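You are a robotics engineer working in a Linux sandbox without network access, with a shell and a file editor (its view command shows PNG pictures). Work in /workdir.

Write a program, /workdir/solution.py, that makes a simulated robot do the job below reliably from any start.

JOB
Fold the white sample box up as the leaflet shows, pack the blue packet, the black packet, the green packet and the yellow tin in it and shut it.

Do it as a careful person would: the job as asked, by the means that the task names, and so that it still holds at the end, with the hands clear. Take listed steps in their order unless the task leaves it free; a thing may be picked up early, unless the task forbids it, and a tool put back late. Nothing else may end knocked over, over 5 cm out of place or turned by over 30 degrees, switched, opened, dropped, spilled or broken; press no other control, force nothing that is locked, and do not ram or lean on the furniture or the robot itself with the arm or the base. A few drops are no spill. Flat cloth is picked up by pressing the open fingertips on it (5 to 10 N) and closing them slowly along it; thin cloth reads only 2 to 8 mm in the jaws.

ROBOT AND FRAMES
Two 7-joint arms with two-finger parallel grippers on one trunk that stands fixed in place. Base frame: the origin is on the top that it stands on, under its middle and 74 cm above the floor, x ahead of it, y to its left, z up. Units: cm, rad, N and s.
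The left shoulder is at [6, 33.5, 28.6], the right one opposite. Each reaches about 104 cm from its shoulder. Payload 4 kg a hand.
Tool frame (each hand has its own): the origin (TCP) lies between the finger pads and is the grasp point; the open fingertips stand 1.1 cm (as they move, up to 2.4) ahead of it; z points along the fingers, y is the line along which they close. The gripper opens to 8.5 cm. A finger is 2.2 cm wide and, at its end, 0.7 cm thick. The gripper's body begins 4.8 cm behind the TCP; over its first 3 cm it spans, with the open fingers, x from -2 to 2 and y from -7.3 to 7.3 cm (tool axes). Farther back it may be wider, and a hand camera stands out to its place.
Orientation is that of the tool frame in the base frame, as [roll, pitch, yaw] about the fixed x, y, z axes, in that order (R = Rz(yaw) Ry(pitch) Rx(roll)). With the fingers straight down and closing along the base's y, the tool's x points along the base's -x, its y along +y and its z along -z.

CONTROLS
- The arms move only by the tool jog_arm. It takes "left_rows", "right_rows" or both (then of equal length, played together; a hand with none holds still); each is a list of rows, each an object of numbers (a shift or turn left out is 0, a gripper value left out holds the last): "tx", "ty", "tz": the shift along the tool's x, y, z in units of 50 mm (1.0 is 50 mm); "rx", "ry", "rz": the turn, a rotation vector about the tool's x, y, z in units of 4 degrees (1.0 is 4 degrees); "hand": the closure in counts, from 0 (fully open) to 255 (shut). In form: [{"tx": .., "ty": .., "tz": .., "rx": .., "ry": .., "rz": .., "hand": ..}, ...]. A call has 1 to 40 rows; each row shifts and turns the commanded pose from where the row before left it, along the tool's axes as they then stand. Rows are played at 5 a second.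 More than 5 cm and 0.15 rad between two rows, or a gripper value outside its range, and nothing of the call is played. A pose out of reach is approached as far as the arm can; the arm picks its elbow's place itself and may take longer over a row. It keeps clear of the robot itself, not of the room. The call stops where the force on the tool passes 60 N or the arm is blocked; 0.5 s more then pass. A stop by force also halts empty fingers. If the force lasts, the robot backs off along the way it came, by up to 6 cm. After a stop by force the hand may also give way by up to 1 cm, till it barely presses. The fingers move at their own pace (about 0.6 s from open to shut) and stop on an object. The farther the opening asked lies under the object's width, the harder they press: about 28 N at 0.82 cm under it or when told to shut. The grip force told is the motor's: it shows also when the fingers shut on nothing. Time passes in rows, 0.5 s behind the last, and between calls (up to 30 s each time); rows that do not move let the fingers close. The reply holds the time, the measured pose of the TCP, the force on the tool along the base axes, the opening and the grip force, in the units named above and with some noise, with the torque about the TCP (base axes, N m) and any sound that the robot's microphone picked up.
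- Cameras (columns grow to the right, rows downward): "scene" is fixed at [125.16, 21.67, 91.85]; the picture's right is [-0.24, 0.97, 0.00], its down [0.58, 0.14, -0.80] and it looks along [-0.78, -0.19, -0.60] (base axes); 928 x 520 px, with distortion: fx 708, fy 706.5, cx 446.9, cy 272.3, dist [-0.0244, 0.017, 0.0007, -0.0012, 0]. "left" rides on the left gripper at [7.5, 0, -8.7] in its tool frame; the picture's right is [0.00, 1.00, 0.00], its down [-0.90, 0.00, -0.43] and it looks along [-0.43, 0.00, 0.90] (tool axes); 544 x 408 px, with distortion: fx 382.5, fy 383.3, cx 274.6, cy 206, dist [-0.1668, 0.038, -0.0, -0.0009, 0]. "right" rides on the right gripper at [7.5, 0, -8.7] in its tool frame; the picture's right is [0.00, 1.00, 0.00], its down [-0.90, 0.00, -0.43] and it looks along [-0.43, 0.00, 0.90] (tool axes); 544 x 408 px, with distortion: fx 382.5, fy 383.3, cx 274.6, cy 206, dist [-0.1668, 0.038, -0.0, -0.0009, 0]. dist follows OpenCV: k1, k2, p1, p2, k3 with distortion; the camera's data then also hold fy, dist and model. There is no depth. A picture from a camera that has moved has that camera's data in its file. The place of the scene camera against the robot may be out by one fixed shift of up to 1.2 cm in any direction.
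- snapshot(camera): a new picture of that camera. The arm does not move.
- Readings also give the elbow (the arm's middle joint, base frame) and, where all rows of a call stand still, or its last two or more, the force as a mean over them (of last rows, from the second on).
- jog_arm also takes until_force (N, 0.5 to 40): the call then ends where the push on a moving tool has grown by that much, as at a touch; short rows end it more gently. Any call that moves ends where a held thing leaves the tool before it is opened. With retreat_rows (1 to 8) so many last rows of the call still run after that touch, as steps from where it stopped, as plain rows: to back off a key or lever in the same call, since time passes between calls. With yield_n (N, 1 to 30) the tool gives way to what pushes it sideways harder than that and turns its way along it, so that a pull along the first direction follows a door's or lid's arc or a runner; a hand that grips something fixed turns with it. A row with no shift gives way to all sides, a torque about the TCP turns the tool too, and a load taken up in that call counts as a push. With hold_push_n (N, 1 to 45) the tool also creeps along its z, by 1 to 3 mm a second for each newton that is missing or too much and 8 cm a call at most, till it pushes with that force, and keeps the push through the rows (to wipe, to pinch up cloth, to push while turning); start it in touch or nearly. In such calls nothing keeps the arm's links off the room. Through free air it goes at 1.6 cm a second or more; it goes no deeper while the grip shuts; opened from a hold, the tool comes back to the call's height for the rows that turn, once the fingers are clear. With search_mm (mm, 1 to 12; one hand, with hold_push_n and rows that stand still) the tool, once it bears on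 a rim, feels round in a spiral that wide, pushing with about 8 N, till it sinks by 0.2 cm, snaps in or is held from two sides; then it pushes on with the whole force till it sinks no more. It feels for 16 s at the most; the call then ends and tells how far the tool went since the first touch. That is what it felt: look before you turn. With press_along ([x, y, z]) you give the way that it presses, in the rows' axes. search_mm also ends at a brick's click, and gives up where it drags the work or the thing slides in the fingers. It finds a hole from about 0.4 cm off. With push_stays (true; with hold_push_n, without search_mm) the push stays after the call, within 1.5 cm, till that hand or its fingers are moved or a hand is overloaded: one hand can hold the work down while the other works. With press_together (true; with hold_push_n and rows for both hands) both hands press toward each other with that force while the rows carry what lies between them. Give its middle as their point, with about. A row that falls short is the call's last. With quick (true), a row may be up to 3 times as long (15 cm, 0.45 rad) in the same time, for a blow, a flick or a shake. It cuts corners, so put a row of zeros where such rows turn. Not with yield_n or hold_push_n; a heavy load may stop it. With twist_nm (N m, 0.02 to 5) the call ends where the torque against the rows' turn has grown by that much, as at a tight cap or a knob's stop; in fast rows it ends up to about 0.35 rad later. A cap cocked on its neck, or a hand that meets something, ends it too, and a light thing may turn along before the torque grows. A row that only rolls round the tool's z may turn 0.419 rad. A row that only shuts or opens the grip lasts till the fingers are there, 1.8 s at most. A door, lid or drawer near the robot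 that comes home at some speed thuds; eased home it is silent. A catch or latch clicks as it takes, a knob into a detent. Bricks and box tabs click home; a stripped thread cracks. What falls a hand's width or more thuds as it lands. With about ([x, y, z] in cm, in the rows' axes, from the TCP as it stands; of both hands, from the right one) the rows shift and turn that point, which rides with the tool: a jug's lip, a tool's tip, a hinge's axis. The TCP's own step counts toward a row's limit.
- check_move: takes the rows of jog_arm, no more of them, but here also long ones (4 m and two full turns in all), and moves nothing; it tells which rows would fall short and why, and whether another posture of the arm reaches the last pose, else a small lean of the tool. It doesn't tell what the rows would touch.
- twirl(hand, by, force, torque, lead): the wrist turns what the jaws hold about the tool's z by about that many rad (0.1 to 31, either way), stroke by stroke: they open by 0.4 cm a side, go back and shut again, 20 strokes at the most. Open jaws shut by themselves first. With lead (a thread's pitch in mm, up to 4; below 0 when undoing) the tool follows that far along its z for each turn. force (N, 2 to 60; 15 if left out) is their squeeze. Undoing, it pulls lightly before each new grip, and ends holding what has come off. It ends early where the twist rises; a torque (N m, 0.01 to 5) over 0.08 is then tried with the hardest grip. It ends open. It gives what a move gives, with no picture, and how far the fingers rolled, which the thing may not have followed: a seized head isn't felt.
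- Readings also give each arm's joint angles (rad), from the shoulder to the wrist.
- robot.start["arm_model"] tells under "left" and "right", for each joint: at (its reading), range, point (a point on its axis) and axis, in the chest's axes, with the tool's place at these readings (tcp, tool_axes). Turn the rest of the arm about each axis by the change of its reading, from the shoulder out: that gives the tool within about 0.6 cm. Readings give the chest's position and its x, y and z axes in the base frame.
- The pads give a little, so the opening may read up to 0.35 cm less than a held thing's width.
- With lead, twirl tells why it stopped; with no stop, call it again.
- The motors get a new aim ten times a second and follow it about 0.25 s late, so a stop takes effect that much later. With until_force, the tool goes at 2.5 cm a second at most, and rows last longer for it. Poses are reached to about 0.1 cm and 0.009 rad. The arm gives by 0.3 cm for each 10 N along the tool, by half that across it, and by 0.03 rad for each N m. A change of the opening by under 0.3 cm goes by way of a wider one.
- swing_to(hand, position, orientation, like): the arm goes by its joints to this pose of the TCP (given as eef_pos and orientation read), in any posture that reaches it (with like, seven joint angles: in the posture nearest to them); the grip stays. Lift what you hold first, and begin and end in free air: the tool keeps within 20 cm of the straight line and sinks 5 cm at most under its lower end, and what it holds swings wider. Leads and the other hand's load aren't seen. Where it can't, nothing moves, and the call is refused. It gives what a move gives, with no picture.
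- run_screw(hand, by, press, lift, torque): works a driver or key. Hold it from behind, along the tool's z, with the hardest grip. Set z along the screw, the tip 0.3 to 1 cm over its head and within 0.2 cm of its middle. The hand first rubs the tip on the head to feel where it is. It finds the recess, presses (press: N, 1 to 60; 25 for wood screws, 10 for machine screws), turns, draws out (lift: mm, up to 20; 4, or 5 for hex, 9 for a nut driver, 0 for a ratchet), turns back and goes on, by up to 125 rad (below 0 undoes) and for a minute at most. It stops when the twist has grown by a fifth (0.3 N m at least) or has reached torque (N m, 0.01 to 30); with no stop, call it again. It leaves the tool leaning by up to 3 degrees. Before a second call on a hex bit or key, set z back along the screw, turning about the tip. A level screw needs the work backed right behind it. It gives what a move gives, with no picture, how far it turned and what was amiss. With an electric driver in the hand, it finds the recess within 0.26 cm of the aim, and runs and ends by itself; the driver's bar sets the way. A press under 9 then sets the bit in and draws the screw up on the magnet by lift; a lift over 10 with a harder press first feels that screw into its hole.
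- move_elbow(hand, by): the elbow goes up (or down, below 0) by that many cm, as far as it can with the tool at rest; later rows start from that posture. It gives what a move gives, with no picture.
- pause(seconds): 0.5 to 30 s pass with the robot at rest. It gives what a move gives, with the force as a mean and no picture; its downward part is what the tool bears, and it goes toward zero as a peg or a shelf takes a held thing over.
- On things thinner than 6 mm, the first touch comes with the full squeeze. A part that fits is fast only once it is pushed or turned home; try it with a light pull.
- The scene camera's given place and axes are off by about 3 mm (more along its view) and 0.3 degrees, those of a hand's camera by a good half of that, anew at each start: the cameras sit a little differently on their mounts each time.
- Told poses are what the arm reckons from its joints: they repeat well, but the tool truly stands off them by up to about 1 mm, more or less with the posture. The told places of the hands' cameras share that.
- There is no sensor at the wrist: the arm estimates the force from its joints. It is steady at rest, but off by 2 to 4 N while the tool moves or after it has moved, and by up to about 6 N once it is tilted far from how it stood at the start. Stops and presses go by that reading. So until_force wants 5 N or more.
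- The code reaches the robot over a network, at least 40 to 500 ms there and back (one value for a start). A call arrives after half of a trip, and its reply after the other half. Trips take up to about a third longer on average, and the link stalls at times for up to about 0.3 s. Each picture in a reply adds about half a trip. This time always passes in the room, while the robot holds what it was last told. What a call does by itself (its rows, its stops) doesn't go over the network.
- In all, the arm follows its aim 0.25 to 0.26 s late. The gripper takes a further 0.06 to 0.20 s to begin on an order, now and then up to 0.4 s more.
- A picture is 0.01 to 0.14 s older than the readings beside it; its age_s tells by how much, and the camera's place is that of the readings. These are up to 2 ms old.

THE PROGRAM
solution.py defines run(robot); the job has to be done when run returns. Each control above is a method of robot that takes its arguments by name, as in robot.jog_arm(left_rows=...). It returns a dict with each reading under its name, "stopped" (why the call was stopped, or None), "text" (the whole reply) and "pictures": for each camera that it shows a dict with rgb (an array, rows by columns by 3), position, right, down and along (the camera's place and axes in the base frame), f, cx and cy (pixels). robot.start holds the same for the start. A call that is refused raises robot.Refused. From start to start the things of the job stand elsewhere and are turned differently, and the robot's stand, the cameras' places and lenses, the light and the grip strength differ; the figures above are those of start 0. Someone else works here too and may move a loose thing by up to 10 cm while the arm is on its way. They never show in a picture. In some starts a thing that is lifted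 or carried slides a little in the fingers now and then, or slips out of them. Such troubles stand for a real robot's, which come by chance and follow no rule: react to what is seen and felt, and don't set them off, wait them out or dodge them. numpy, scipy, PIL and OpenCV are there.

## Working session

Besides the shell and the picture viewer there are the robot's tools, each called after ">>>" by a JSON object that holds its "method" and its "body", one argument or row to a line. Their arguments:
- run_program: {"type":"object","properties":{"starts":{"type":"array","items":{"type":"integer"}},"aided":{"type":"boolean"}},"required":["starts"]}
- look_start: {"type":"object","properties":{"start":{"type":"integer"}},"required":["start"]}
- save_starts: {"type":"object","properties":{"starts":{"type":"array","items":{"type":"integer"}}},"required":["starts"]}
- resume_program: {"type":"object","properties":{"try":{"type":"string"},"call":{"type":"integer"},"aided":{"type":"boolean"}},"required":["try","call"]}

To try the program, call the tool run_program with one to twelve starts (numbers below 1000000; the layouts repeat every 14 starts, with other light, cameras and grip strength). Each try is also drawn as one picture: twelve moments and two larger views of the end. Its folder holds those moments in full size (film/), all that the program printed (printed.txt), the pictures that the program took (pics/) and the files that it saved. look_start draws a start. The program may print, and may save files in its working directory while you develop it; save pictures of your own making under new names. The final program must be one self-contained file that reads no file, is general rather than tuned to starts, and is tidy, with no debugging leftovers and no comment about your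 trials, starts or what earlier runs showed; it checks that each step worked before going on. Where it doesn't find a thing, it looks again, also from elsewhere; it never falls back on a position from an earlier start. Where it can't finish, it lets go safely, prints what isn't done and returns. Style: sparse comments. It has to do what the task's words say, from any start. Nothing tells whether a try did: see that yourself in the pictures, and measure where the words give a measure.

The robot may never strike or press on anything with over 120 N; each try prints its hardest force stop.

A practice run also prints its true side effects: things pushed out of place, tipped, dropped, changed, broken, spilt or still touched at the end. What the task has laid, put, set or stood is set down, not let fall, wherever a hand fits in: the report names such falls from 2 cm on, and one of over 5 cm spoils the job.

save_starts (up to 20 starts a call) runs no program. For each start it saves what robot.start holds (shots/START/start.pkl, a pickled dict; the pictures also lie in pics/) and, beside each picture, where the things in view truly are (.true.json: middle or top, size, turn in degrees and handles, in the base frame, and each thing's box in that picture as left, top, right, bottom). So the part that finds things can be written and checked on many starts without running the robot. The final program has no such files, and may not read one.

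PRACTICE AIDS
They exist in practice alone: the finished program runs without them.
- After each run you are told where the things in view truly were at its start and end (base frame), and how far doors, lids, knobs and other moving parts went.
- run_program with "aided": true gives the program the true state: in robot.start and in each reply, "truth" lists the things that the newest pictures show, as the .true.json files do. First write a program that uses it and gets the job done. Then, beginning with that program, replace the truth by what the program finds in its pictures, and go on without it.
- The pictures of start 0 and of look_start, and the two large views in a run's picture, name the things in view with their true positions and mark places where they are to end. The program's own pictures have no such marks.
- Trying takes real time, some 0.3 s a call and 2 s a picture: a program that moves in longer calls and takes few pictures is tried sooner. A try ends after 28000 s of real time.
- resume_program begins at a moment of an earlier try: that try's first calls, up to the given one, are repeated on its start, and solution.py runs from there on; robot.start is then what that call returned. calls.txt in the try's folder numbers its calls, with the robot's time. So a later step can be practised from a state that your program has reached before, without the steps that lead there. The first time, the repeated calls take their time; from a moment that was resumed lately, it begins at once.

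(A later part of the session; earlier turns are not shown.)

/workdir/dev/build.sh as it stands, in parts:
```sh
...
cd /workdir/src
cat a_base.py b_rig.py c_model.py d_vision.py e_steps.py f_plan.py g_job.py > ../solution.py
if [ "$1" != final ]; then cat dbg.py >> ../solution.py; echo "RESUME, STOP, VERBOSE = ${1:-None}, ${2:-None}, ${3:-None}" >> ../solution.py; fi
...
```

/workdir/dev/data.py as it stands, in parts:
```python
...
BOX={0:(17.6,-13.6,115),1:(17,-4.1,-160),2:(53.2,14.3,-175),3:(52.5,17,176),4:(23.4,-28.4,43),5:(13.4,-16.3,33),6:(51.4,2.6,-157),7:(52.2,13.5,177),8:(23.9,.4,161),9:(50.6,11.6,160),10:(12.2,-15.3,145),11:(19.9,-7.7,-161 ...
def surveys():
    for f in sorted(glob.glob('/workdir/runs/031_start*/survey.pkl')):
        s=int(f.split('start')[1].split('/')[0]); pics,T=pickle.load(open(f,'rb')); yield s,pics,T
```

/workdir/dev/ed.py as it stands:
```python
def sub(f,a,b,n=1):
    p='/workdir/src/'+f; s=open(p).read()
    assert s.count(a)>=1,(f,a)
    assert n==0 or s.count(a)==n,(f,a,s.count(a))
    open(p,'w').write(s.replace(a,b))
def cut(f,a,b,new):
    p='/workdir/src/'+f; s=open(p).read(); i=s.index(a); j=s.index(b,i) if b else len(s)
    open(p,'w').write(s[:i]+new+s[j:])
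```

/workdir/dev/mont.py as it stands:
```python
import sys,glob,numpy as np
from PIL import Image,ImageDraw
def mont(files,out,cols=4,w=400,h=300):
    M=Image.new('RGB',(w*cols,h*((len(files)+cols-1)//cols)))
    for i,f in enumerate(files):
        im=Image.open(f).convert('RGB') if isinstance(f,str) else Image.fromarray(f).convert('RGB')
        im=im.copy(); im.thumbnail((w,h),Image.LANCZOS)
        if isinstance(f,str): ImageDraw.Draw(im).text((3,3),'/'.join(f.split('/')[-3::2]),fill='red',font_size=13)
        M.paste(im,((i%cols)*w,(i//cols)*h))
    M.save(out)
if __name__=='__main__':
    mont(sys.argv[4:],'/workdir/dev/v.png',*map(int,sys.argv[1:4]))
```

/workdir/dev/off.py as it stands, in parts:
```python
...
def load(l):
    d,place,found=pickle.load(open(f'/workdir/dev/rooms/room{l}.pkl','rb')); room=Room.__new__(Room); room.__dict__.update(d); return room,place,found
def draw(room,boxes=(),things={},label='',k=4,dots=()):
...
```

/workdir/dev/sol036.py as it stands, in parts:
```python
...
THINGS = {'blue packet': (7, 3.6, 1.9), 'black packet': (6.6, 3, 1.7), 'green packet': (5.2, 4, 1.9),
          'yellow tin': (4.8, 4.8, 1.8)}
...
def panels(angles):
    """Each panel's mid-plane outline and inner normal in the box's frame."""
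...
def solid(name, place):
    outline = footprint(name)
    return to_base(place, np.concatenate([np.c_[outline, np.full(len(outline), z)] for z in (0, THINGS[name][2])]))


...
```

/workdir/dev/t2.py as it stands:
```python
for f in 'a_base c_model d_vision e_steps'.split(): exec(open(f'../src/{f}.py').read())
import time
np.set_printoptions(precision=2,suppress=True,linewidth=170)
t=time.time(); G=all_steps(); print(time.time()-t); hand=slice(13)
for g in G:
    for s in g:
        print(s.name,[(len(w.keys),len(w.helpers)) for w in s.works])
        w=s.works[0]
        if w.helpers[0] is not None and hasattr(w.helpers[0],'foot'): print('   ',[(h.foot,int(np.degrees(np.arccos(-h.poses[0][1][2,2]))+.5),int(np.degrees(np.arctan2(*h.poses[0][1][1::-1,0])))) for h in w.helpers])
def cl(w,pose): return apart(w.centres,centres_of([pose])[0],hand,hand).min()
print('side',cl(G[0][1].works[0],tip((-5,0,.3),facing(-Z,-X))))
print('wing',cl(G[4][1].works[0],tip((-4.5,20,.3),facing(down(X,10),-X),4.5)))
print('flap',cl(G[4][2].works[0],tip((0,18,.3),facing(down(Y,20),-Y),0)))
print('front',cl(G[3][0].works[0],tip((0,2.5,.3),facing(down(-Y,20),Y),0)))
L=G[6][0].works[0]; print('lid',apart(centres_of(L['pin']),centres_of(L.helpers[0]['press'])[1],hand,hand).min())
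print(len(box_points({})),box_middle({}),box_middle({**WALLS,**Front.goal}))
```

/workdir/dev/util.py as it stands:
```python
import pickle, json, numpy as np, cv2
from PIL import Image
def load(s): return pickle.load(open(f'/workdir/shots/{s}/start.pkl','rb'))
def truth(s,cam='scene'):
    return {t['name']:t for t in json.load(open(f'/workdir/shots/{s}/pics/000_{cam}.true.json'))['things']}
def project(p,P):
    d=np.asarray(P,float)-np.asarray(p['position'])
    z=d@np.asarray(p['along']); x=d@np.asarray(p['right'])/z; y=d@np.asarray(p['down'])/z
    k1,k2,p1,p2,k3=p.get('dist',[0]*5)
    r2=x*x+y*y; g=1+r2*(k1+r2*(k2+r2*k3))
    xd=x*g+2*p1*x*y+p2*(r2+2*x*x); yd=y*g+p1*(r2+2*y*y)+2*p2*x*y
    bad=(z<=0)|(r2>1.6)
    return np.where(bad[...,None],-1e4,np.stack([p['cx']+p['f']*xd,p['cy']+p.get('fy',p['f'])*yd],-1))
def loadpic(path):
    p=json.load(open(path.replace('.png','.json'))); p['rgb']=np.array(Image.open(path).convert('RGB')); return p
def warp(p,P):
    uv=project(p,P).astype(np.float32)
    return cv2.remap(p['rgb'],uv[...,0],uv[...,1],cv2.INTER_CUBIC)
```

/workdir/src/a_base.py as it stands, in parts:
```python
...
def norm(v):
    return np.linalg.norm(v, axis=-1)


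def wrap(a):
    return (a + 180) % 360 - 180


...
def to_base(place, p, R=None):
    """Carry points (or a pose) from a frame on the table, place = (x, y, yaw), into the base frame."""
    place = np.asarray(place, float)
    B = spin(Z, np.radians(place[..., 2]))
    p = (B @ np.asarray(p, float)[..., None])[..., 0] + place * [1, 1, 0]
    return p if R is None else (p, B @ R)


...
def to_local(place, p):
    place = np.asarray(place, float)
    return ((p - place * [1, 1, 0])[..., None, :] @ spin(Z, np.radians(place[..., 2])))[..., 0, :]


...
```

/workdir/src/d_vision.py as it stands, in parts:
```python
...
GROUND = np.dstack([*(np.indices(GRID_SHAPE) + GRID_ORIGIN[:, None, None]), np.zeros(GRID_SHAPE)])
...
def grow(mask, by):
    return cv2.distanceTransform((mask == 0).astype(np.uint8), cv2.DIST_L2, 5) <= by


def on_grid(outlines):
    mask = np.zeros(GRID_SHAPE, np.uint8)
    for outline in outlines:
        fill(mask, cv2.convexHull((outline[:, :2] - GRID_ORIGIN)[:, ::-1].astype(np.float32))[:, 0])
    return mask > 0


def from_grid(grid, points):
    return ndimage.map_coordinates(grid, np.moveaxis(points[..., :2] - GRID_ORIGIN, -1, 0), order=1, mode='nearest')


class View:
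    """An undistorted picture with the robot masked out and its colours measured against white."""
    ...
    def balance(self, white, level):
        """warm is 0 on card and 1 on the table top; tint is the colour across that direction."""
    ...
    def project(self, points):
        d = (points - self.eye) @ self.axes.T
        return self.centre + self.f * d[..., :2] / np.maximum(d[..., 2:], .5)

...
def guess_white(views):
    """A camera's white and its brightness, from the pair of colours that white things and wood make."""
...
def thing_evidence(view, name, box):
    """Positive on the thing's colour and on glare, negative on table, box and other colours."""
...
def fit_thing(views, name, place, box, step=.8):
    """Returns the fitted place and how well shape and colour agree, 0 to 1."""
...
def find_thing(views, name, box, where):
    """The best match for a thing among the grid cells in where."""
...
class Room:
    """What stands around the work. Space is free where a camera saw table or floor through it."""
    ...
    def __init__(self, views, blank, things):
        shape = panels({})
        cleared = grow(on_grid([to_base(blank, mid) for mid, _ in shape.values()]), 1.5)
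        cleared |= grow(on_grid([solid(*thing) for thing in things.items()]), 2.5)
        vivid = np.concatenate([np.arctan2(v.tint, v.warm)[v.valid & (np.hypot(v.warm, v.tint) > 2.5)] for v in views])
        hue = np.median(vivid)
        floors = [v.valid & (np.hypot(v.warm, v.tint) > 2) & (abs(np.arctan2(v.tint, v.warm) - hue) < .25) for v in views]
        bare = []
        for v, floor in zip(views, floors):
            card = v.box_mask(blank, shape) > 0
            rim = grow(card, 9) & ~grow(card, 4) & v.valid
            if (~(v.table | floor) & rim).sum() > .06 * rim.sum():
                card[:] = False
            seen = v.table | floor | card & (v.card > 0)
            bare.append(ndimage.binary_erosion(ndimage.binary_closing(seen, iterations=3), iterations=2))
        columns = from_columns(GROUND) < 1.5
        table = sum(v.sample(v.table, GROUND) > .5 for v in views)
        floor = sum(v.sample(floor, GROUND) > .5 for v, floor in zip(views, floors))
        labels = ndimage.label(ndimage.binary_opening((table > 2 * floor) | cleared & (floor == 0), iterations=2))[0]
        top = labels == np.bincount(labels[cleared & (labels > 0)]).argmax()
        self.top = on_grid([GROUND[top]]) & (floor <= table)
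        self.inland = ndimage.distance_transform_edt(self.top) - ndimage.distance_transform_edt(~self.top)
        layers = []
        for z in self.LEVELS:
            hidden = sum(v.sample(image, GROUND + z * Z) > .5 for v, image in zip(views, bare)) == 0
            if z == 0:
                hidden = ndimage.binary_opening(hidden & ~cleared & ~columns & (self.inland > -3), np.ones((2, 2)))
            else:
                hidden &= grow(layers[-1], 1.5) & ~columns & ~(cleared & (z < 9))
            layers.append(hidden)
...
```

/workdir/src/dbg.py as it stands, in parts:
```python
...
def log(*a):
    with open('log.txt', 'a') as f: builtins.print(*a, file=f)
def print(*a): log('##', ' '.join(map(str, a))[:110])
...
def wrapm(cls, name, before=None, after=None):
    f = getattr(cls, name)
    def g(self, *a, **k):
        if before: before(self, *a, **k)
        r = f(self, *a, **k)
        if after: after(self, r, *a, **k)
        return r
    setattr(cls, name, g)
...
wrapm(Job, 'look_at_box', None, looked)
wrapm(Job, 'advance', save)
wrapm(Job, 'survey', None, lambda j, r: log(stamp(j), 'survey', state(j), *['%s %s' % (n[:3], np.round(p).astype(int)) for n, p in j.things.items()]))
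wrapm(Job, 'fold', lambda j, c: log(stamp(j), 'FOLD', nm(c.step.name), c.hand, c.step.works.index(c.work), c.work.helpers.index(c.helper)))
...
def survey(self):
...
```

View /workdir/runs/042_start1/film.png

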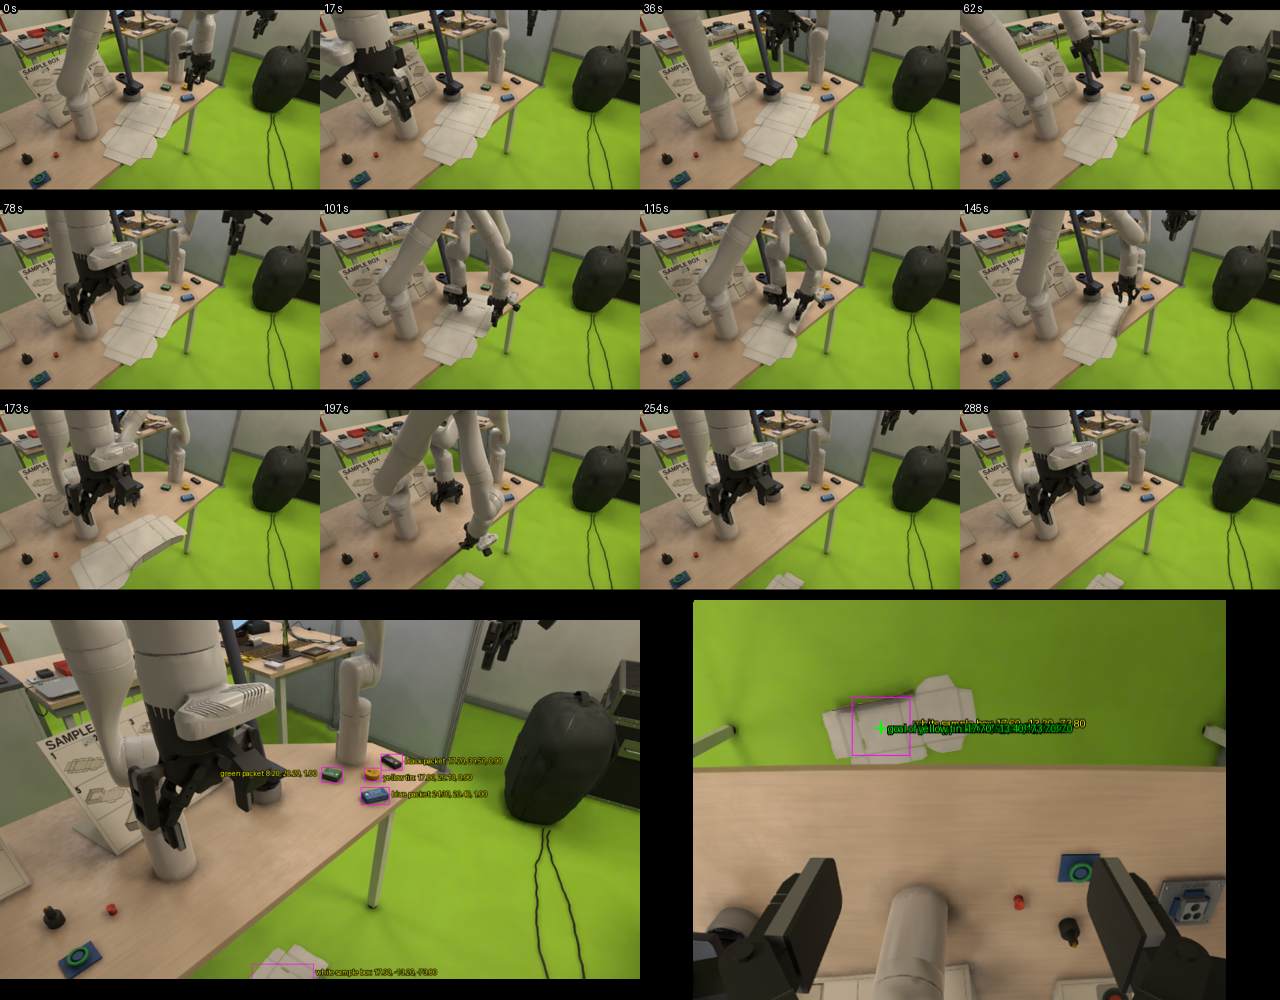

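```bash
cd /workdir/dev; cat off.py; cat t4.py; ls rooms; ls ../runs/042_start1/*.pkl
```

```text
for f in 'a_base b_rig c_model d_vision e_steps f_plan'.split(): exec(open(f'/workdir/src/{f}.py').read())
import pickle,time,sys
from mont import mont
np.set_printoptions(precision=2,suppress=True,linewidth=170)
def load(l):
    d,place,found=pickle.load(open(f'/workdir/dev/rooms/room{l}.pkl','rb')); room=Room.__new__(Room); room.__dict__.update(d); return room,place,found
def draw(room,boxes=(),things={},label='',k=4,dots=()):
    H=(room.solid*(room.LEVELS+2)).max(-1)
    im=np.where(room.top[...,None],[200,170,140],[60,120,40]).astype(np.uint8)
    im[H>0]=cv2.applyColorMap((H*8).astype(np.uint8),cv2.COLORMAP_JET)[...,::-1][H>0]; im[from_columns(GROUND)<0]=0
    im=cv2.resize(im,None,fx=k,fy=k,interpolation=0)
    px=lambda p:np.round((p[...,:2]-GRID_ORIGIN+.5)[...,::-1]*k).astype(np.int32)
    for n,p in things.items(): cv2.fillConvexPoly(im,cv2.convexHull(px(solid(n,p))),{'bl':(0,0,0) if 'ack ' in n else (0,0,255),'gr':(0,200,0),'ye':(255,255,0)}[n[:2]])
    cols=[(255,255,255),(255,0,255),(255,0,0),(0,255,255),(255,128,0),(0,0,128),(128,0,0),(0,80,0)]
    for i,(place,ang) in enumerate(boxes):
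        for mid,_ in panels(ang).values(): cv2.polylines(im,[px(to_base(place,mid))],True,cols[i%8],1)
    for d in dots: cv2.circle(im,tuple(int(c) for c in px(np.array(d))),3,(255,0,0),-1)
    im=np.ascontiguousarray(im[::-1,::-1][20*k:,20*k:-20*k]); cv2.putText(im,str(label),(5,25),0,.9,(255,255,0),2); return im
exec(open('off.py').read())
ims=[]; G=all_steps()
for l in map(int,sys.argv[1:]):
    room,place,found=load(l); P=Planner(room); angles={}; boxes=[(place,{})]; groups=[list(g) for g in G]; out=[]; things=dict(found)
    try:
      while groups:
        c=P.choose(groups[0],place,angles)
        if c is None:
            t=time.time(); path,held,opt=P.relocation(groups,place,angles,things); place=path[-1]; place[2]=wrap(place[2]); boxes.append((place,dict(angles)))
            runs=0;i=0
            while i<len(path)-1: i+=np.cumprod(held[i:],0).sum(0).max()-1; runs+=1
            hit=touching(things,box_points(angles),path).any(0); old=dict(things); things={k:v for (k,v),h in zip(old.items(),hit) if not h}
            out.append('\n   MOVE %s n=%d grips=%d %.0fs hit=%s:'%(np.round(place).astype(int),len(path),runs,time.time()-t,[k[:3] for k,h in zip(old,hit) if h])); continue
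        m=P.rate(c.step,place[None],angles)[0][0]
        hit=touching(things,np.r_[c.work.low(),c.step.sweep(angles)],place[None])[0]
        out.append('%s%s%.1f%s'%(c.step.name[:3] if isinstance(c.step.name,str) else c.step.name[0][0]+''.join('-+'[x>0] for x in c.step.name[1:]),c.hand[0].upper(),m,''.join('!'+k[:3] for k,h in zip(things,hit) if h)))
        angles.update(c.step.goal); groups[0].remove(c.step); things.pop(c.step.name,0)
        if not groups[0]: groups.pop(0)
    except Trouble as e: out.append('FAIL '+str(e))
    print(l,*out,flush=True); ims.append(draw(room,boxes,found,l))
mont(ims,'v%s.png'%sys.argv[1],3,560,440)
room0.pkl
room1.pkl
room10.pkl
room11.pkl
room12.pkl
room13.pkl
room2.pkl
room3.pkl
room4.pkl
room5.pkl
room6.pkl
room8.pkl
room9.pkl
../runs/042_start1/look025.pkl
../runs/042_start1/look046.pkl
../runs/042_start1/look055.pkl
../runs/042_start1/look076.pkl
../runs/042_start1/look081.pkl
../runs/042_start1/state025.pkl
../runs/042_start1/state046.pkl
../runs/042_start1/state055.pkl
../runs/042_start1/state076.pkl
../runs/042_start1/state081.pkl
```

```bash
cd /workdir/dev; cat >> off.py <<'EOF'
def state(run,n):
    d=pickle.load(open('/workdir/runs/%s/state%03d.pkl'%(run,n),'rb')); room=Room.__new__(Room); room.__dict__.update(d['room']); d['room']=room; return d
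def look(run,n,room=None):
    raws,place,angles,loose,truth,whites=pickle.load(open('/workdir/runs/%s/look%03d.pkl'%(run,n),'rb'))
    vs=[]
    for raw in raws:
        v=View(*raw,room); v.balance(*whites[v.camera]); p=raw[1]
        K=lambda fx,fy:np.array([[fx,0,p['cx']],[0,fy,p['cy']],[0,0,1]])
        v.rgb=cv2.undistort(np.asarray(p['rgb']),K(p['f'],p.get('fy',p['f'])),np.array(p.get('dist',[0]*5),float),None,K(v.f,v.f)); vs.append(v)
    return vs,place,angles,truth
def wire(v,place,angles,im=None,col=(255,0,0)):
    im=v.rgb.copy() if im is None else im
    for mid,_ in panels(angles).values(): cv2.polylines(im,[np.round(v.project(to_base(place,mid))).astype(np.int32)],True,col,1)
    return im
def show(ims,name='v.png'):
    h=max(i.shape[0] for i in ims); cv2.imwrite('/workdir/dev/'+name,np.hstack([np.pad(i,((0,h-i.shape[0]),(0,0),(0,0))) for i in ims])[...,::-1])
EOF
cat > t.py <<'EOF'
exec(open('off.py').read())
d=state('042_start1',55); room=d['room']
vs,place,angles,truth=look('042_start1',55,room)
print(place); 
for y in range(-60,41,10): print(y,[x for x in range(0,60) if from_grid(room.inland,np.array([[x,y,0.]]))[0]>0][-1:],end='; ')
v=vs[0]; im=wire(v,place,angles)
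edge=GROUND[(room.inland>0)&(room.inland<1.2)]
for u in v.project(edge): cv2.circle(im,tuple(int(c) for c in u),1,(0,0,255),-1)
show([im,draw(room,[(place,angles)],d['things'],dots=[to_base(place,(-3,0,0))])])
EOF
python3 t.py
```

```text
[ 29.21 -18.15 170.04]
-60 [30]; -50 [30]; -40 [30]; -30 [33]; -20 [36]; -10 [33]; 0 [30]; 10 [30]; 20 [30]; 30 [30]; 40 [30]; 
```

View /workdir/dev/v.png

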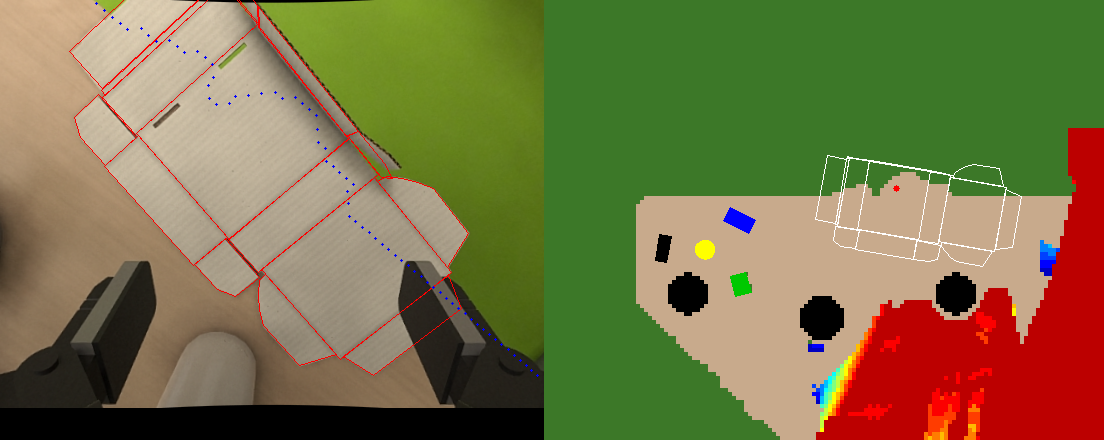

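```bash
cd /workdir/dev; cat data.py tmap2.py; cat mont.py
```

```text
import pickle,glob,numpy as np,json
from util import *
BOX={0:(17.6,-13.6,115),1:(17,-4.1,-160),2:(53.2,14.3,-175),3:(52.5,17,176),4:(23.4,-28.4,43),5:(13.4,-16.3,33),6:(51.4,2.6,-157),7:(52.2,13.5,177),8:(23.9,.4,161),9:(50.6,11.6,160),10:(12.2,-15.3,145),11:(19.9,-7.7,-161),12:(10.7,-12.7,142),13:(47.9,13.3,-173)}
def surveys():
    for f in sorted(glob.glob('/workdir/runs/031_start*/survey.pkl')):
        s=int(f.split('start')[1].split('/')[0]); pics,T=pickle.load(open(f,'rb')); yield s,pics,T
from util import *
from PIL import ImageDraw
import sys
tiles=[]
for s in (0,8,10,12,1,11,4,5):
    st=load(s); T=truth(s); p=st['pictures']['scene']
    k=3.0
    Yg,Xg=np.meshgrid(np.arange(-70,65,1/k)[::-1],np.arange(-25,85,1/k)[::-1])
    im=Image.fromarray(warp(p,np.stack([Xg,Yg,0*Xg],-1))); d=ImageDraw.Draw(im)
    px=lambda P:((65-P[1])*k,(85-P[0])*k)
    for P,r,col in(((0,0),4.5,'blue'),((6,33.5),4.6,'red'),((6,-33.5),4.6,'magenta'),((6,33.5),24.4,'red'),((6,-33.5),24.4,'magenta'),((6,33.5),72,'red'),((6,-33.5),72,'magenta')):
        u,v=px(P); d.ellipse([u-r*k,v-r*k,u+r*k,v+r*k],outline=col,width=1)
    t=T['white sample box inside']; a=np.radians(t['yaw']); B=np.array([[np.cos(a),-np.sin(a)],[np.sin(a),np.cos(a)]]); c=np.array(t['top'][:2])
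    o=[(8.3,-18.5),(8.8,-13),(13.7,-13),(13.7,13),(8.5,13),(12.4,18),(12.4,24.6),(8,26.5),(6.5,31.2)]; o=o+[(-x,y) for x,y in o[::-1]]
    d.polygon([px(c+B@q) for q in o],outline='blue')
    if 'leaflet' in T:
        L=T['leaflet']; b=np.radians(L['yaw']); e=np.array([[np.cos(b),np.sin(b)],[-np.sin(b),np.cos(b)]])
        d.polygon([px(np.array(L['centre'][:2])+np.array([i*L['size'][0]/2,j*L['size'][1]/2])@e) for i,j in((1,1),(1,-1),(-1,-1),(-1,1))],outline='cyan')
    d.text((5,5),str(s),fill='yellow',font_size=24)
    tiles.append(im)
w,h=tiles[0].size
M=Image.new('RGB',(w*4,h*2))
for i,t in enumerate(tiles): M.paste(t,((i%4)*w,(i//4)*h))
M.save('v.png')
M=Image.new('RGB',(464*3,260*3))
for i,s in enumerate((0,8,10,12,1,11,4,5,6)): M.paste(Image.fromarray(load(s)['pictures']['scene']['rgb']).resize((464,260),Image.LANCZOS),((i%3)*464,(i//3)*260))
M.save('w.png')
import sys,glob,numpy as np
from PIL import Image,ImageDraw
def mont(files,out,cols=4,w=400,h=300):
    M=Image.new('RGB',(w*cols,h*((len(files)+cols-1)//cols)))
    for i,f in enumerate(files):
        im=Image.open(f).convert('RGB') if isinstance(f,str) else Image.fromarray(f).convert('RGB')
        im=im.copy(); im.thumbnail((w,h),Image.LANCZOS)
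        if isinstance(f,str): ImageDraw.Draw(im).text((3,3),'/'.join(f.split('/')[-3::2]),fill='red',font_size=13)
        M.paste(im,((i%cols)*w,(i//cols)*h))
    M.save(out)
if __name__=='__main__':
    mont(sys.argv[4:],'/workdir/dev/v.png',*map(int,sys.argv[1:4]))
```

```bash
cd /workdir/src && cat > /tmp/e.py <<'EOF'
exec(open('../dev/ed.py').read())
sub('d_vision.py', """        labels = ndimage.label(ndimage.binary_opening((table > 2 * floor) | cleared & (floor == 0), iterations=2))[0]
        top = labels == np.bincount(labels[cleared & (labels > 0)]).argmax()
        self.top = on_grid([GROUND[top]]) & (floor <= table)
""", """        wood = ndimage.binary_opening((table > 2 * floor) & ~cleared, iterations=2)
        labels = ndimage.label(ndimage.binary_closing(wood | cleared, iterations=2) & (wood | (floor == 0)))[0]
        top = wood & (labels == np.bincount(labels[cleared & (labels > 0)]).argmax())
        self.top = on_grid([GROUND[top]]) & (floor <= table)
""")
sub('dbg.py', "wrapm(Job, 'advance', save)", "wrapm(Job, 'advance', save)\nwrapm(Job, 'map_room', None, lambda j, r, vs: pickle.dump(([v.raw for v in vs], j.place, j.things, j.whites), open('survey.pkl', 'wb')))")
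EOF
python3 /tmp/e.py; cd ../dev; ls ../runs/032_start1/ ../runs/031_start15 | head -30; python3 - <<'EOF'
import pickle
p,T=pickle.load(open('/workdir/runs/031_start15/survey.pkl','rb')); print(len(p),type(p[0]),[type(x) for x in p[0]] if isinstance(p[0],tuple) else p[0].keys())
import glob
for f in glob.glob('/workdir/runs/032_start1/*.pkl'):
    d=pickle.load(open(f,'rb')); print(f,type(d),len(d), [type(x) for x in d])
EOF
```

```text
../runs/031_start15:
calls.txt
film
film.png
log.txt
pics
printed.txt
solution.py
survey.pkl

../runs/032_start1/:
calls.txt
film
film.png
log.txt
look026.pkl
pics
printed.txt
solution.py
state026.pkl
16 <class 'dict'> dict_keys(['position', 'right', 'down', 'along', 'f', 'cx', 'cy', 'fy', 'dist', 'model', 'age_s', 'rgb', 'cam', 'bodies'])
/workdir/runs/032_start1/state026.pkl <class 'dict'> 8 [<class 'str'>, <class 'str'>, <class 'str'>, <class 'str'>, <class 'str'>, <class 'str'>, <class 'str'>, <class 'str'>]
/workdir/runs/032_start1/look026.pkl <class 'tuple'> 6 [<class 'list'>, <class 'numpy.ndarray'>, <class 'dict'>, <class 'tuple'>, <class 'dict'>, <class 'dict'>]
```

```bash
cd /workdir/dev; cat > t.py <<'EOF'
exec(open('off.py').read())
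from data import surveys,BOX
ims=[]
for s,pics,T in surveys():
    l=s%14
    vs=[View(p['cam'],p,p['bodies']) for p in pics]
    for c in ('left','right','scene'):
        w=guess_white([v for v in vs if v.camera==c])
        for v in vs:
            if v.camera==c: v.balance(*w)
    _,place,found=load(l)
    room=Room(vs,place,found); ims.append(draw(room,[(place,{})],found,s))
mont(ims,'v.png',4,400,315)
EOF
time python3 t.py
```

```text
real	0m14.979s
user	0m14.769s
sys	0m0.862s
```

View /workdir/dev/v.png

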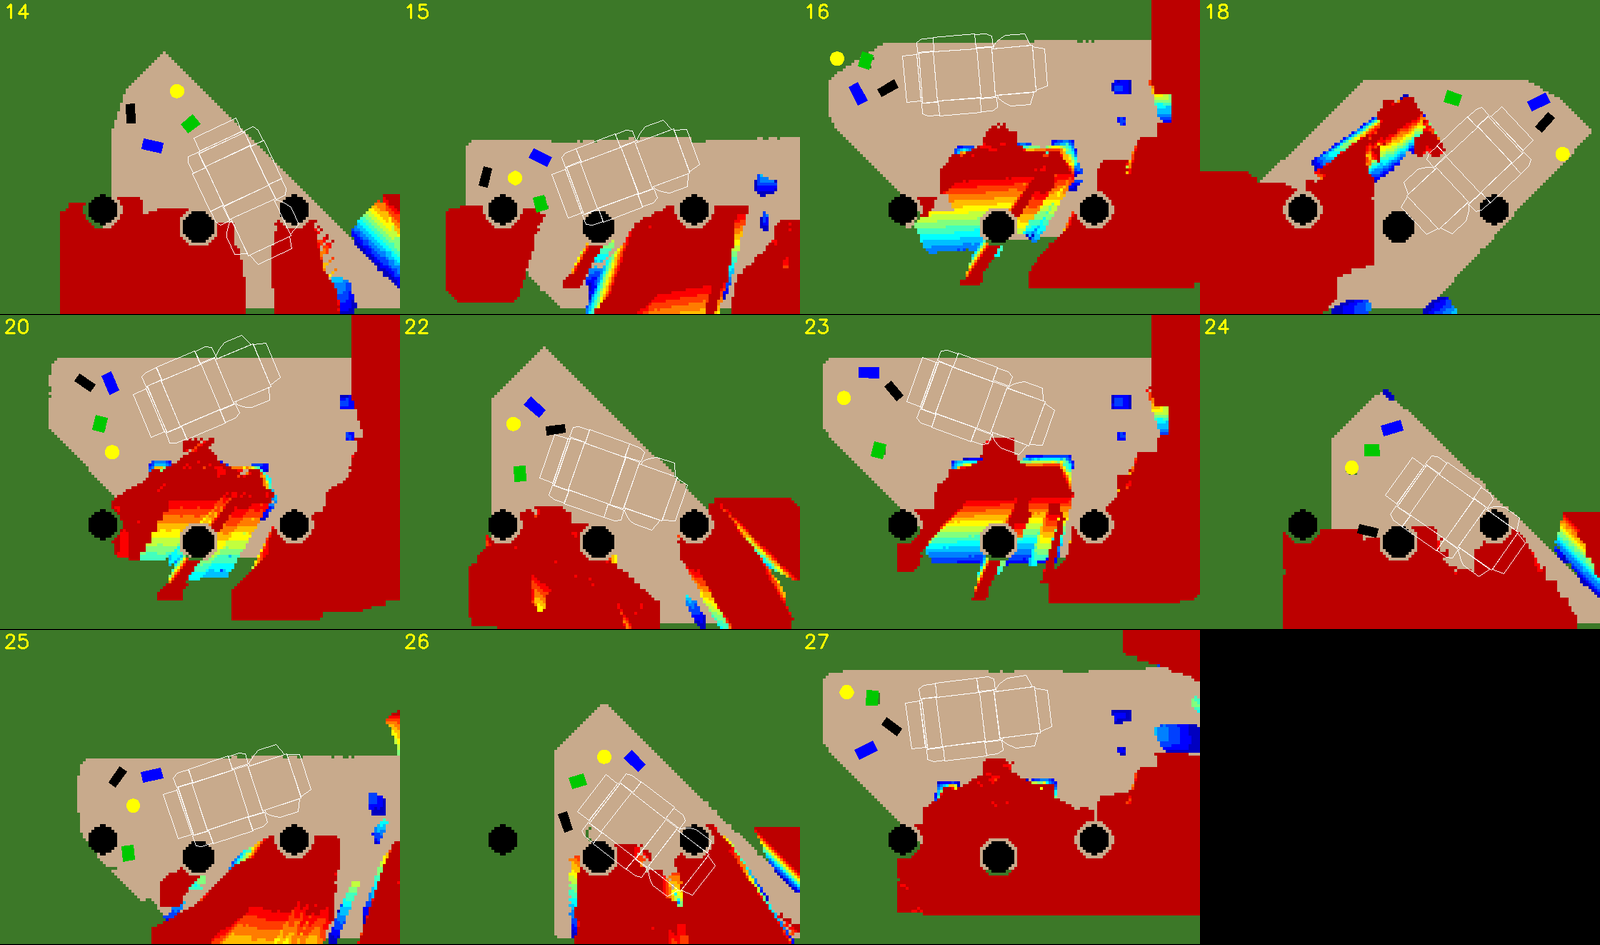

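```bash
cd /workdir/src && cat > /tmp/e.py <<'EOF'
exec(open('../dev/ed.py').read())
sub('d_vision.py', """        cleared = grow(on_grid([to_base(blank, mid) for mid, _ in shape.values()]), 1.5)
        cleared |= grow(on_grid([solid(*thing) for thing in things.items()]), 2.5)
""", """        loose = on_grid([solid(*thing) for thing in things.items()])
        cleared = grow(on_grid([to_base(blank, mid) for mid, _ in shape.values()]), 1.5) | grow(loose, 2.5)
""")
sub('d_vision.py', "self.top = on_grid([GROUND[top]]) & (floor <= table)", "self.top = on_grid([GROUND[top | loose]]) & (floor <= table)")
EOF
python3 /tmp/e.py; cd ../dev; cat > t.py <<'EOF'
exec(open('off.py').read())
from data import surveys,BOX
for s,pics,T in surveys():
    l=s%14
    vs=[View(p['cam'],p,p['bodies']) for p in pics]
    for c in ('left','right','scene'):
        w=guess_white([v for v in vs if v.camera==c])
        for v in vs:
            if v.camera==c: v.balance(*w)
    old,place,found=load(l)
    room=Room(vs,place,found); print(l,(old.top&~room.top&(GROUND[...,0]>10)&(abs(GROUND[...,1])<55)).sum(),end='; '); old.top,old.inland=room.top,room.inland
    pickle.dump((old.__dict__,place,found),open(f'rooms/room{l}.pkl','wb'))
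EOF
python3 t.py; (timeout 550 python3 t4.py 1 0 > a.txt 2>&1 &  timeout 550 python3 t4.py 11 12 > b.txt 2>&1; wait); echo; cat a.txt b.txt
```

```text
0 56; 1 90; 2 88; 4 16; 6 131; 8 18; 9 41; 10 22; 11 63; 12 29; 13 1; 
1 s-R2.4 
   MOVE [27 -6 80] n=14 grips=1 5s hit=[]: s+L1.6 e+-R2.5 e--R2.2 
   MOVE [ 25 -16  10] n=8 grips=1 8s hit=['blu']: e-+L2.4 e++L2.4 
   MOVE [21 -4 30] n=7 grips=1 4s hit=['gre']: innL2.3 
   MOVE [21 -4 50] n=3 grips=1 3s hit=[]: froL1.3 
   MOVE [ 15 -20 -20] n=11 grips=1 5s hit=[]: flaR2.2 w+L1.9 
   MOVE [ 15 -20 -30] n=2 grips=1 3s hit=[]: w-R1.3 bluL2.4 blaL2.5 greL2.5 yelL2.5 
   MOVE [ 19 -14 -80] n=6 grips=1 3s hit=[]: bacR2.5 
   MOVE [23 36 10] n=26 grips=1 2s hit=[]: lidL1.7
0 s-L0.8 
   MOVE [ 46   6 115] n=16 grips=1 20s hit=['blu', 'gre', 'yel']: s+L1.7!bla e--L2.3 e+-L2.3 e-+R1.8 e++L1.8 innL2.4 froL1.2 flaL2.4 w-R1.6 
   MOVE [ 40  16 175] n=9 grips=1 4s hit=['bla']: w+L2.4 bluL2.5 blaL2.5 greL2.5 yelL2.5 bacR2.5 lidR2.5
11 s-L2.3 
   MOVE [  28   -8 -172] n=5 grips=1 9s hit=[]: s+L1.7 e-+R2.5 e--L2.4 e+-L2.4 
   MOVE [ 30 -32  18] n=22 grips=1 8s hit=[]: e++L2.3 innR2.2 froR1.4 w+R2.2 flaR1.0 
   MOVE [ 28 -30  -2] n=3 grips=1 4s hit=[]: w-L1.6 bluL2.4 blaL2.5 greL2.4 yelL2.5 
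   MOVE [ 30 -42  -2] n=7 grips=1 3s hit=[]: bacL2.4 
   MOVE [28 26 -2] n=35 grips=1 4s hit=[]: lidL1.3
12 
   MOVE [ 33  -6 142] n=12 grips=1 2s hit=['blu', 'bla', 'gre', 'yel']: s-R2.5 s+R2.4 e-+R2.3 e--L2.3 e+-L2.3 e++L1.4 innL2.5 
   MOVE [39 -4 52] n=10 grips=1 3s hit=[]: froR1.8 w+R1.8 w-L1.8 flaR0.6 bluL2.4 blaR2.5 greR2.5 yelL2.5 
   MOVE [39 -4  2] n=6 grips=1 3s hit=[]: bacL2.5 lidL2.5
```

```bash
cd /workdir/dev; ls ../runs/042_start0/look3[3-5]* ../runs/042_start6/look3[3-6]*; grep -n "PACK" ../runs/042_start6/log.txt | cut -c1-120; cat > t.py <<'EOF'
exec(open('off.py').read())
import glob
ims=[]
for run,a,b in (('042_start0',338,354),('042_start6',336,348)):
    n=[k for k in sorted(int(f[-7:-4]) for f in glob.glob('../runs/%s/look*'%run)) if a<k<b][0]
    vs,place,angles,T=look(run,n); v=vs[0]; t=T['black packet']; true=np.r_[t['centre'][:2],t['yaw']]
    got,q=fit_thing(vs,'black packet',true,(place,angles)); print(run,n,true,got,q)
    im=v.rgb.copy(); cv2.polylines(im,[cv2.convexHull(v.project(solid('black packet',got)).astype(np.int32))],True,(255,0,0),1)
    ev=thing_evidence(v,'black packet',(place,angles))[0]
    u=v.project(to_base(place,(0,0,1))).astype(float)
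    ims+=[cv2.resize(cv2.getRectSubPix(i,(200,200),tuple(u)),(400,400)) for i in (im,np.dstack([(127+127*ev).astype(np.uint8)]*3))]
show(ims)
EOF
python3 t.py
```

```text
../runs/042_start0/look337.pkl
../runs/042_start0/look349.pkl
../runs/042_start0/look354.pkl
../runs/042_start6/look334.pkl
../runs/042_start6/look347.pkl
../runs/042_start6/look358.pkl
../runs/042_start6/look363.pkl
../runs/042_start6/look368.pkl
44:[322 889s 737r] PACK blue packet left db0.0 [ 54. -14.   0.] -> [ 53.  41. 264.] err [-0.1 -0.1]
46:[334 917s 754r] PACK black packet left db0.5 [ 48. -32. 120.] -> [ 46.  36. 444.] err [0.  0.2]
47:[347 950s 772r] PACK green packet left db0.0 [ 38. -26.   0.] -> [ 47.  43. 265.] err [-0.1 -0.1]
042_start0 349 [34.6 -9.  74. ] [ 37.4  -7.7 138.5] 0.44226600742266003
042_start6 347 [45.8 35.6 85. ] [45.4 35.4 85. ] 0.8508326815560224
```

View /workdir/dev/v.png

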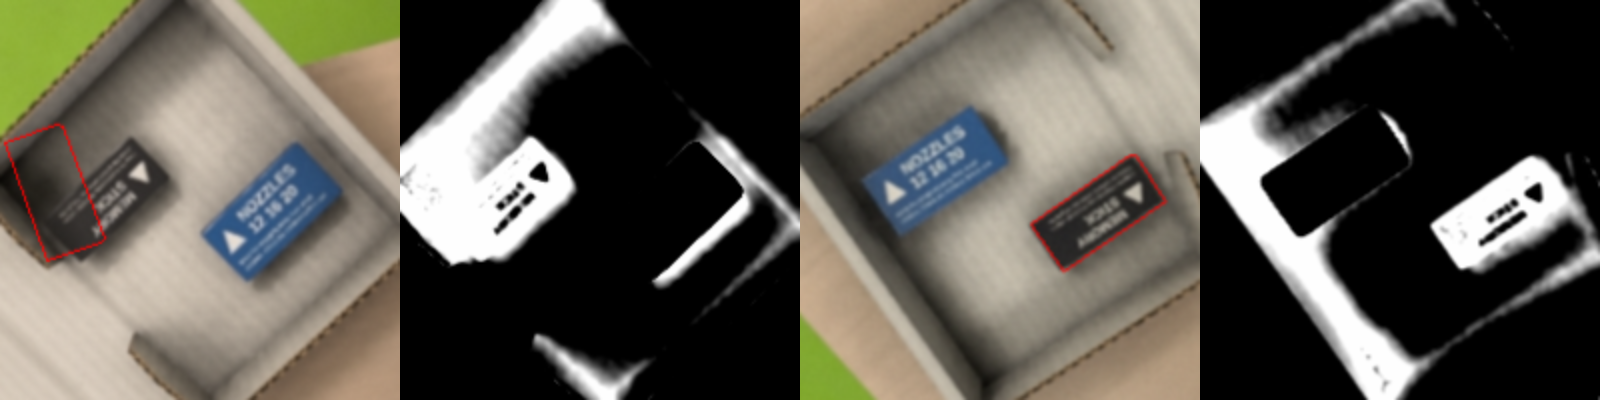

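```bash
cd /workdir/dev; cat > t.py <<'EOF'
exec(open('off.py').read())
import glob
d=state('042_start6',358); print(d['packed'])
for n in (334,347,358):
    vs,place,angles,T=look('042_start6',n)
    print(n,place,T['inside']['top'],[(k[:3],to_local(place,np.array(T[k]['centre']))[:2],wrap(T[k]['yaw']-place[2])) for k in THINGS if k in T])
old=View.colour
def new(self,name):
    c=old(self,name)
    if 'black' not in name: return c
    g=np.log(self.bright+.12*self.level); sharp=abs(cv2.Laplacian(cv2.GaussianBlur(g,(0,0),1),cv2.CV_32F))>TH
    return c*(.3+.7*grow(sharp,R*self.f/self.eye[2]))
cases=[]
for f in sorted(glob.glob('../runs/04[02]_*/look*.pkl')):
    run,n=f.split('/')[2],int(f[-7:-4]); raws,place,angles,loose,T,w=pickle.load(open(f,'rb'))
    if 'black packet' not in T or angles.get('back',0)>40 or 'flap' not in angles: continue
    t=T['black packet']; true=np.r_[t['centre'][:2],t['yaw']]
    if norm(true[:2]-place[:2])>8: continue
    vs,*_=look(run,n); cases.append((run,n,vs[:1],place,angles,true))
print(len(cases))
for mode,TH,R in (('old',0,0),('new',.03,1.),('new',.05,1.),('new',.05,.7),('new',.08,1.)):
    View.colour=old if mode=='old' else new; E=[]
    for run,n,vs,place,angles,true in cases[::2]:
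        got,q=find_thing(vs,'black packet',(place,angles),norm(GROUND[...,:2]-place[:2])<20)
        E.append((norm(got[:2]-true[:2]),abs(wrap(2*(got[2]-true[2]))/2),q))
    E=np.array(E); print(mode,TH,R,'bad',((E[:,0]>1)|(E[:,1]>10)).sum(),'of',len(E),'median',np.median(E,0),'minq',E[:,2].min(),flush=True)
EOF
time python3 t.py
```

```text
{'blue packet': array([-3.08, -1.99, 88.88]), 'black packet': array([  3.72,   4.24, 269.81]), 'green packet': array([ 3.64, -3.09, 90.38])}
334 [ 49.66  39.01 174.44] [49.8, 38.7, 0.3] [('blu', array([-3.27, -1.92]), np.float64(89.5625)), ('bla', array([-5.25, 71.03]), np.float64(-54.4375)), ('gre', array([ 5.21, 65.72]), np.float64(-174.4375)), ('yel', array([17.32, 10.54]), np.float64(82.5625))]
347 [ 49.45  39.03 174.62] [49.7, 38.8, 0.3] [('blu', array([-3.39, -1.9 ]), np.float64(89.375)), ('bla', array([3.31, 3.75]), np.float64(-89.625)), ('gre', array([ 5.22, 65.7 ]), np.float64(-174.625)), ('yel', array([17.15, 10.48]), np.float64(82.375))]
358 [ 49.49  38.96 174.25] [49.7, 38.8, 0.3] [('blu', array([-3.33, -1.98]), np.float64(89.75)), ('bla', array([3.32, 3.81]), np.float64(-89.25)), ('gre', array([ 3.31, -3.02]), np.float64(89.75)), ('yel', array([17.12, 10.53]), np.float64(82.75))]
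55
old 0 0 bad 11 of 28 median [0.55 2.5  0.75] minq 0.47749632892804705
new 0.03 1.0 bad 9 of 28 median [0.5  2.5  0.74] minq 0.3824611741891754
new 0.05 1.0 bad 9 of 28 median [0.46 2.5  0.75] minq 0.3289277509180911
new 0.05 0.7 bad 4 of 28 median [0.41 1.75 0.77] minq 0.5048512560828116
new 0.08 1.0 bad 6 of 28 median [0.41 2.   0.76] minq 0.536051498711732
real	0m43.848s
user	0m43.434s
sys	0m0.772s
```

```bash
cd /workdir/dev; python3 - <<'EOF'
s=open('t.py').read()
s=s[s.index('old=View.colour'):s.index("for mode,TH,R")]
s="exec(open('off.py').read())\nimport glob\n"+s+'''
View.colour=new; TH,R=.05,.7; ims=[]
for run,n,vs,place,angles,true in cases:
    got,q=find_thing(vs,'black packet',(place,angles),norm(GROUND[...,:2]-place[:2])<20)
    e=(norm(got[:2]-true[:2]),abs(wrap(2*(got[2]-true[2]))/2),q)
    if e[0]>.8 or e[1]>10:
        print(run,n,np.array(e)); v=vs[0]
        im=v.rgb.copy(); cv2.polylines(im,[cv2.convexHull(v.project(solid('black packet',got)).astype(np.int32))],True,(255,0,0),1)
        ev=thing_evidence(v,'black packet',(place,angles))[0]; u=v.project(to_base(place,(0,0,1))).astype(float)
        ims+=[cv2.getRectSubPix(i,(200,200),tuple(u)) for i in (im,np.dstack([(127+127*ev).astype(np.uint8)]*3))]
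mont(ims[:24],'v.png',8,200,200)
'''
open('t2.py','w').write(s)
EOF
python3 t2.py
```

```text
55
040_start7 322 [0.91 0.75 0.73]
040_start7 373 [12.21 75.    0.5 ]
040_start7 433 [12.37 84.    0.56]
040_start7 494 [12.33 81.    0.56]
042_start0 354 [0.86 9.5  0.74]
042_start0 431 [ 0.64 12.5   0.76]
```

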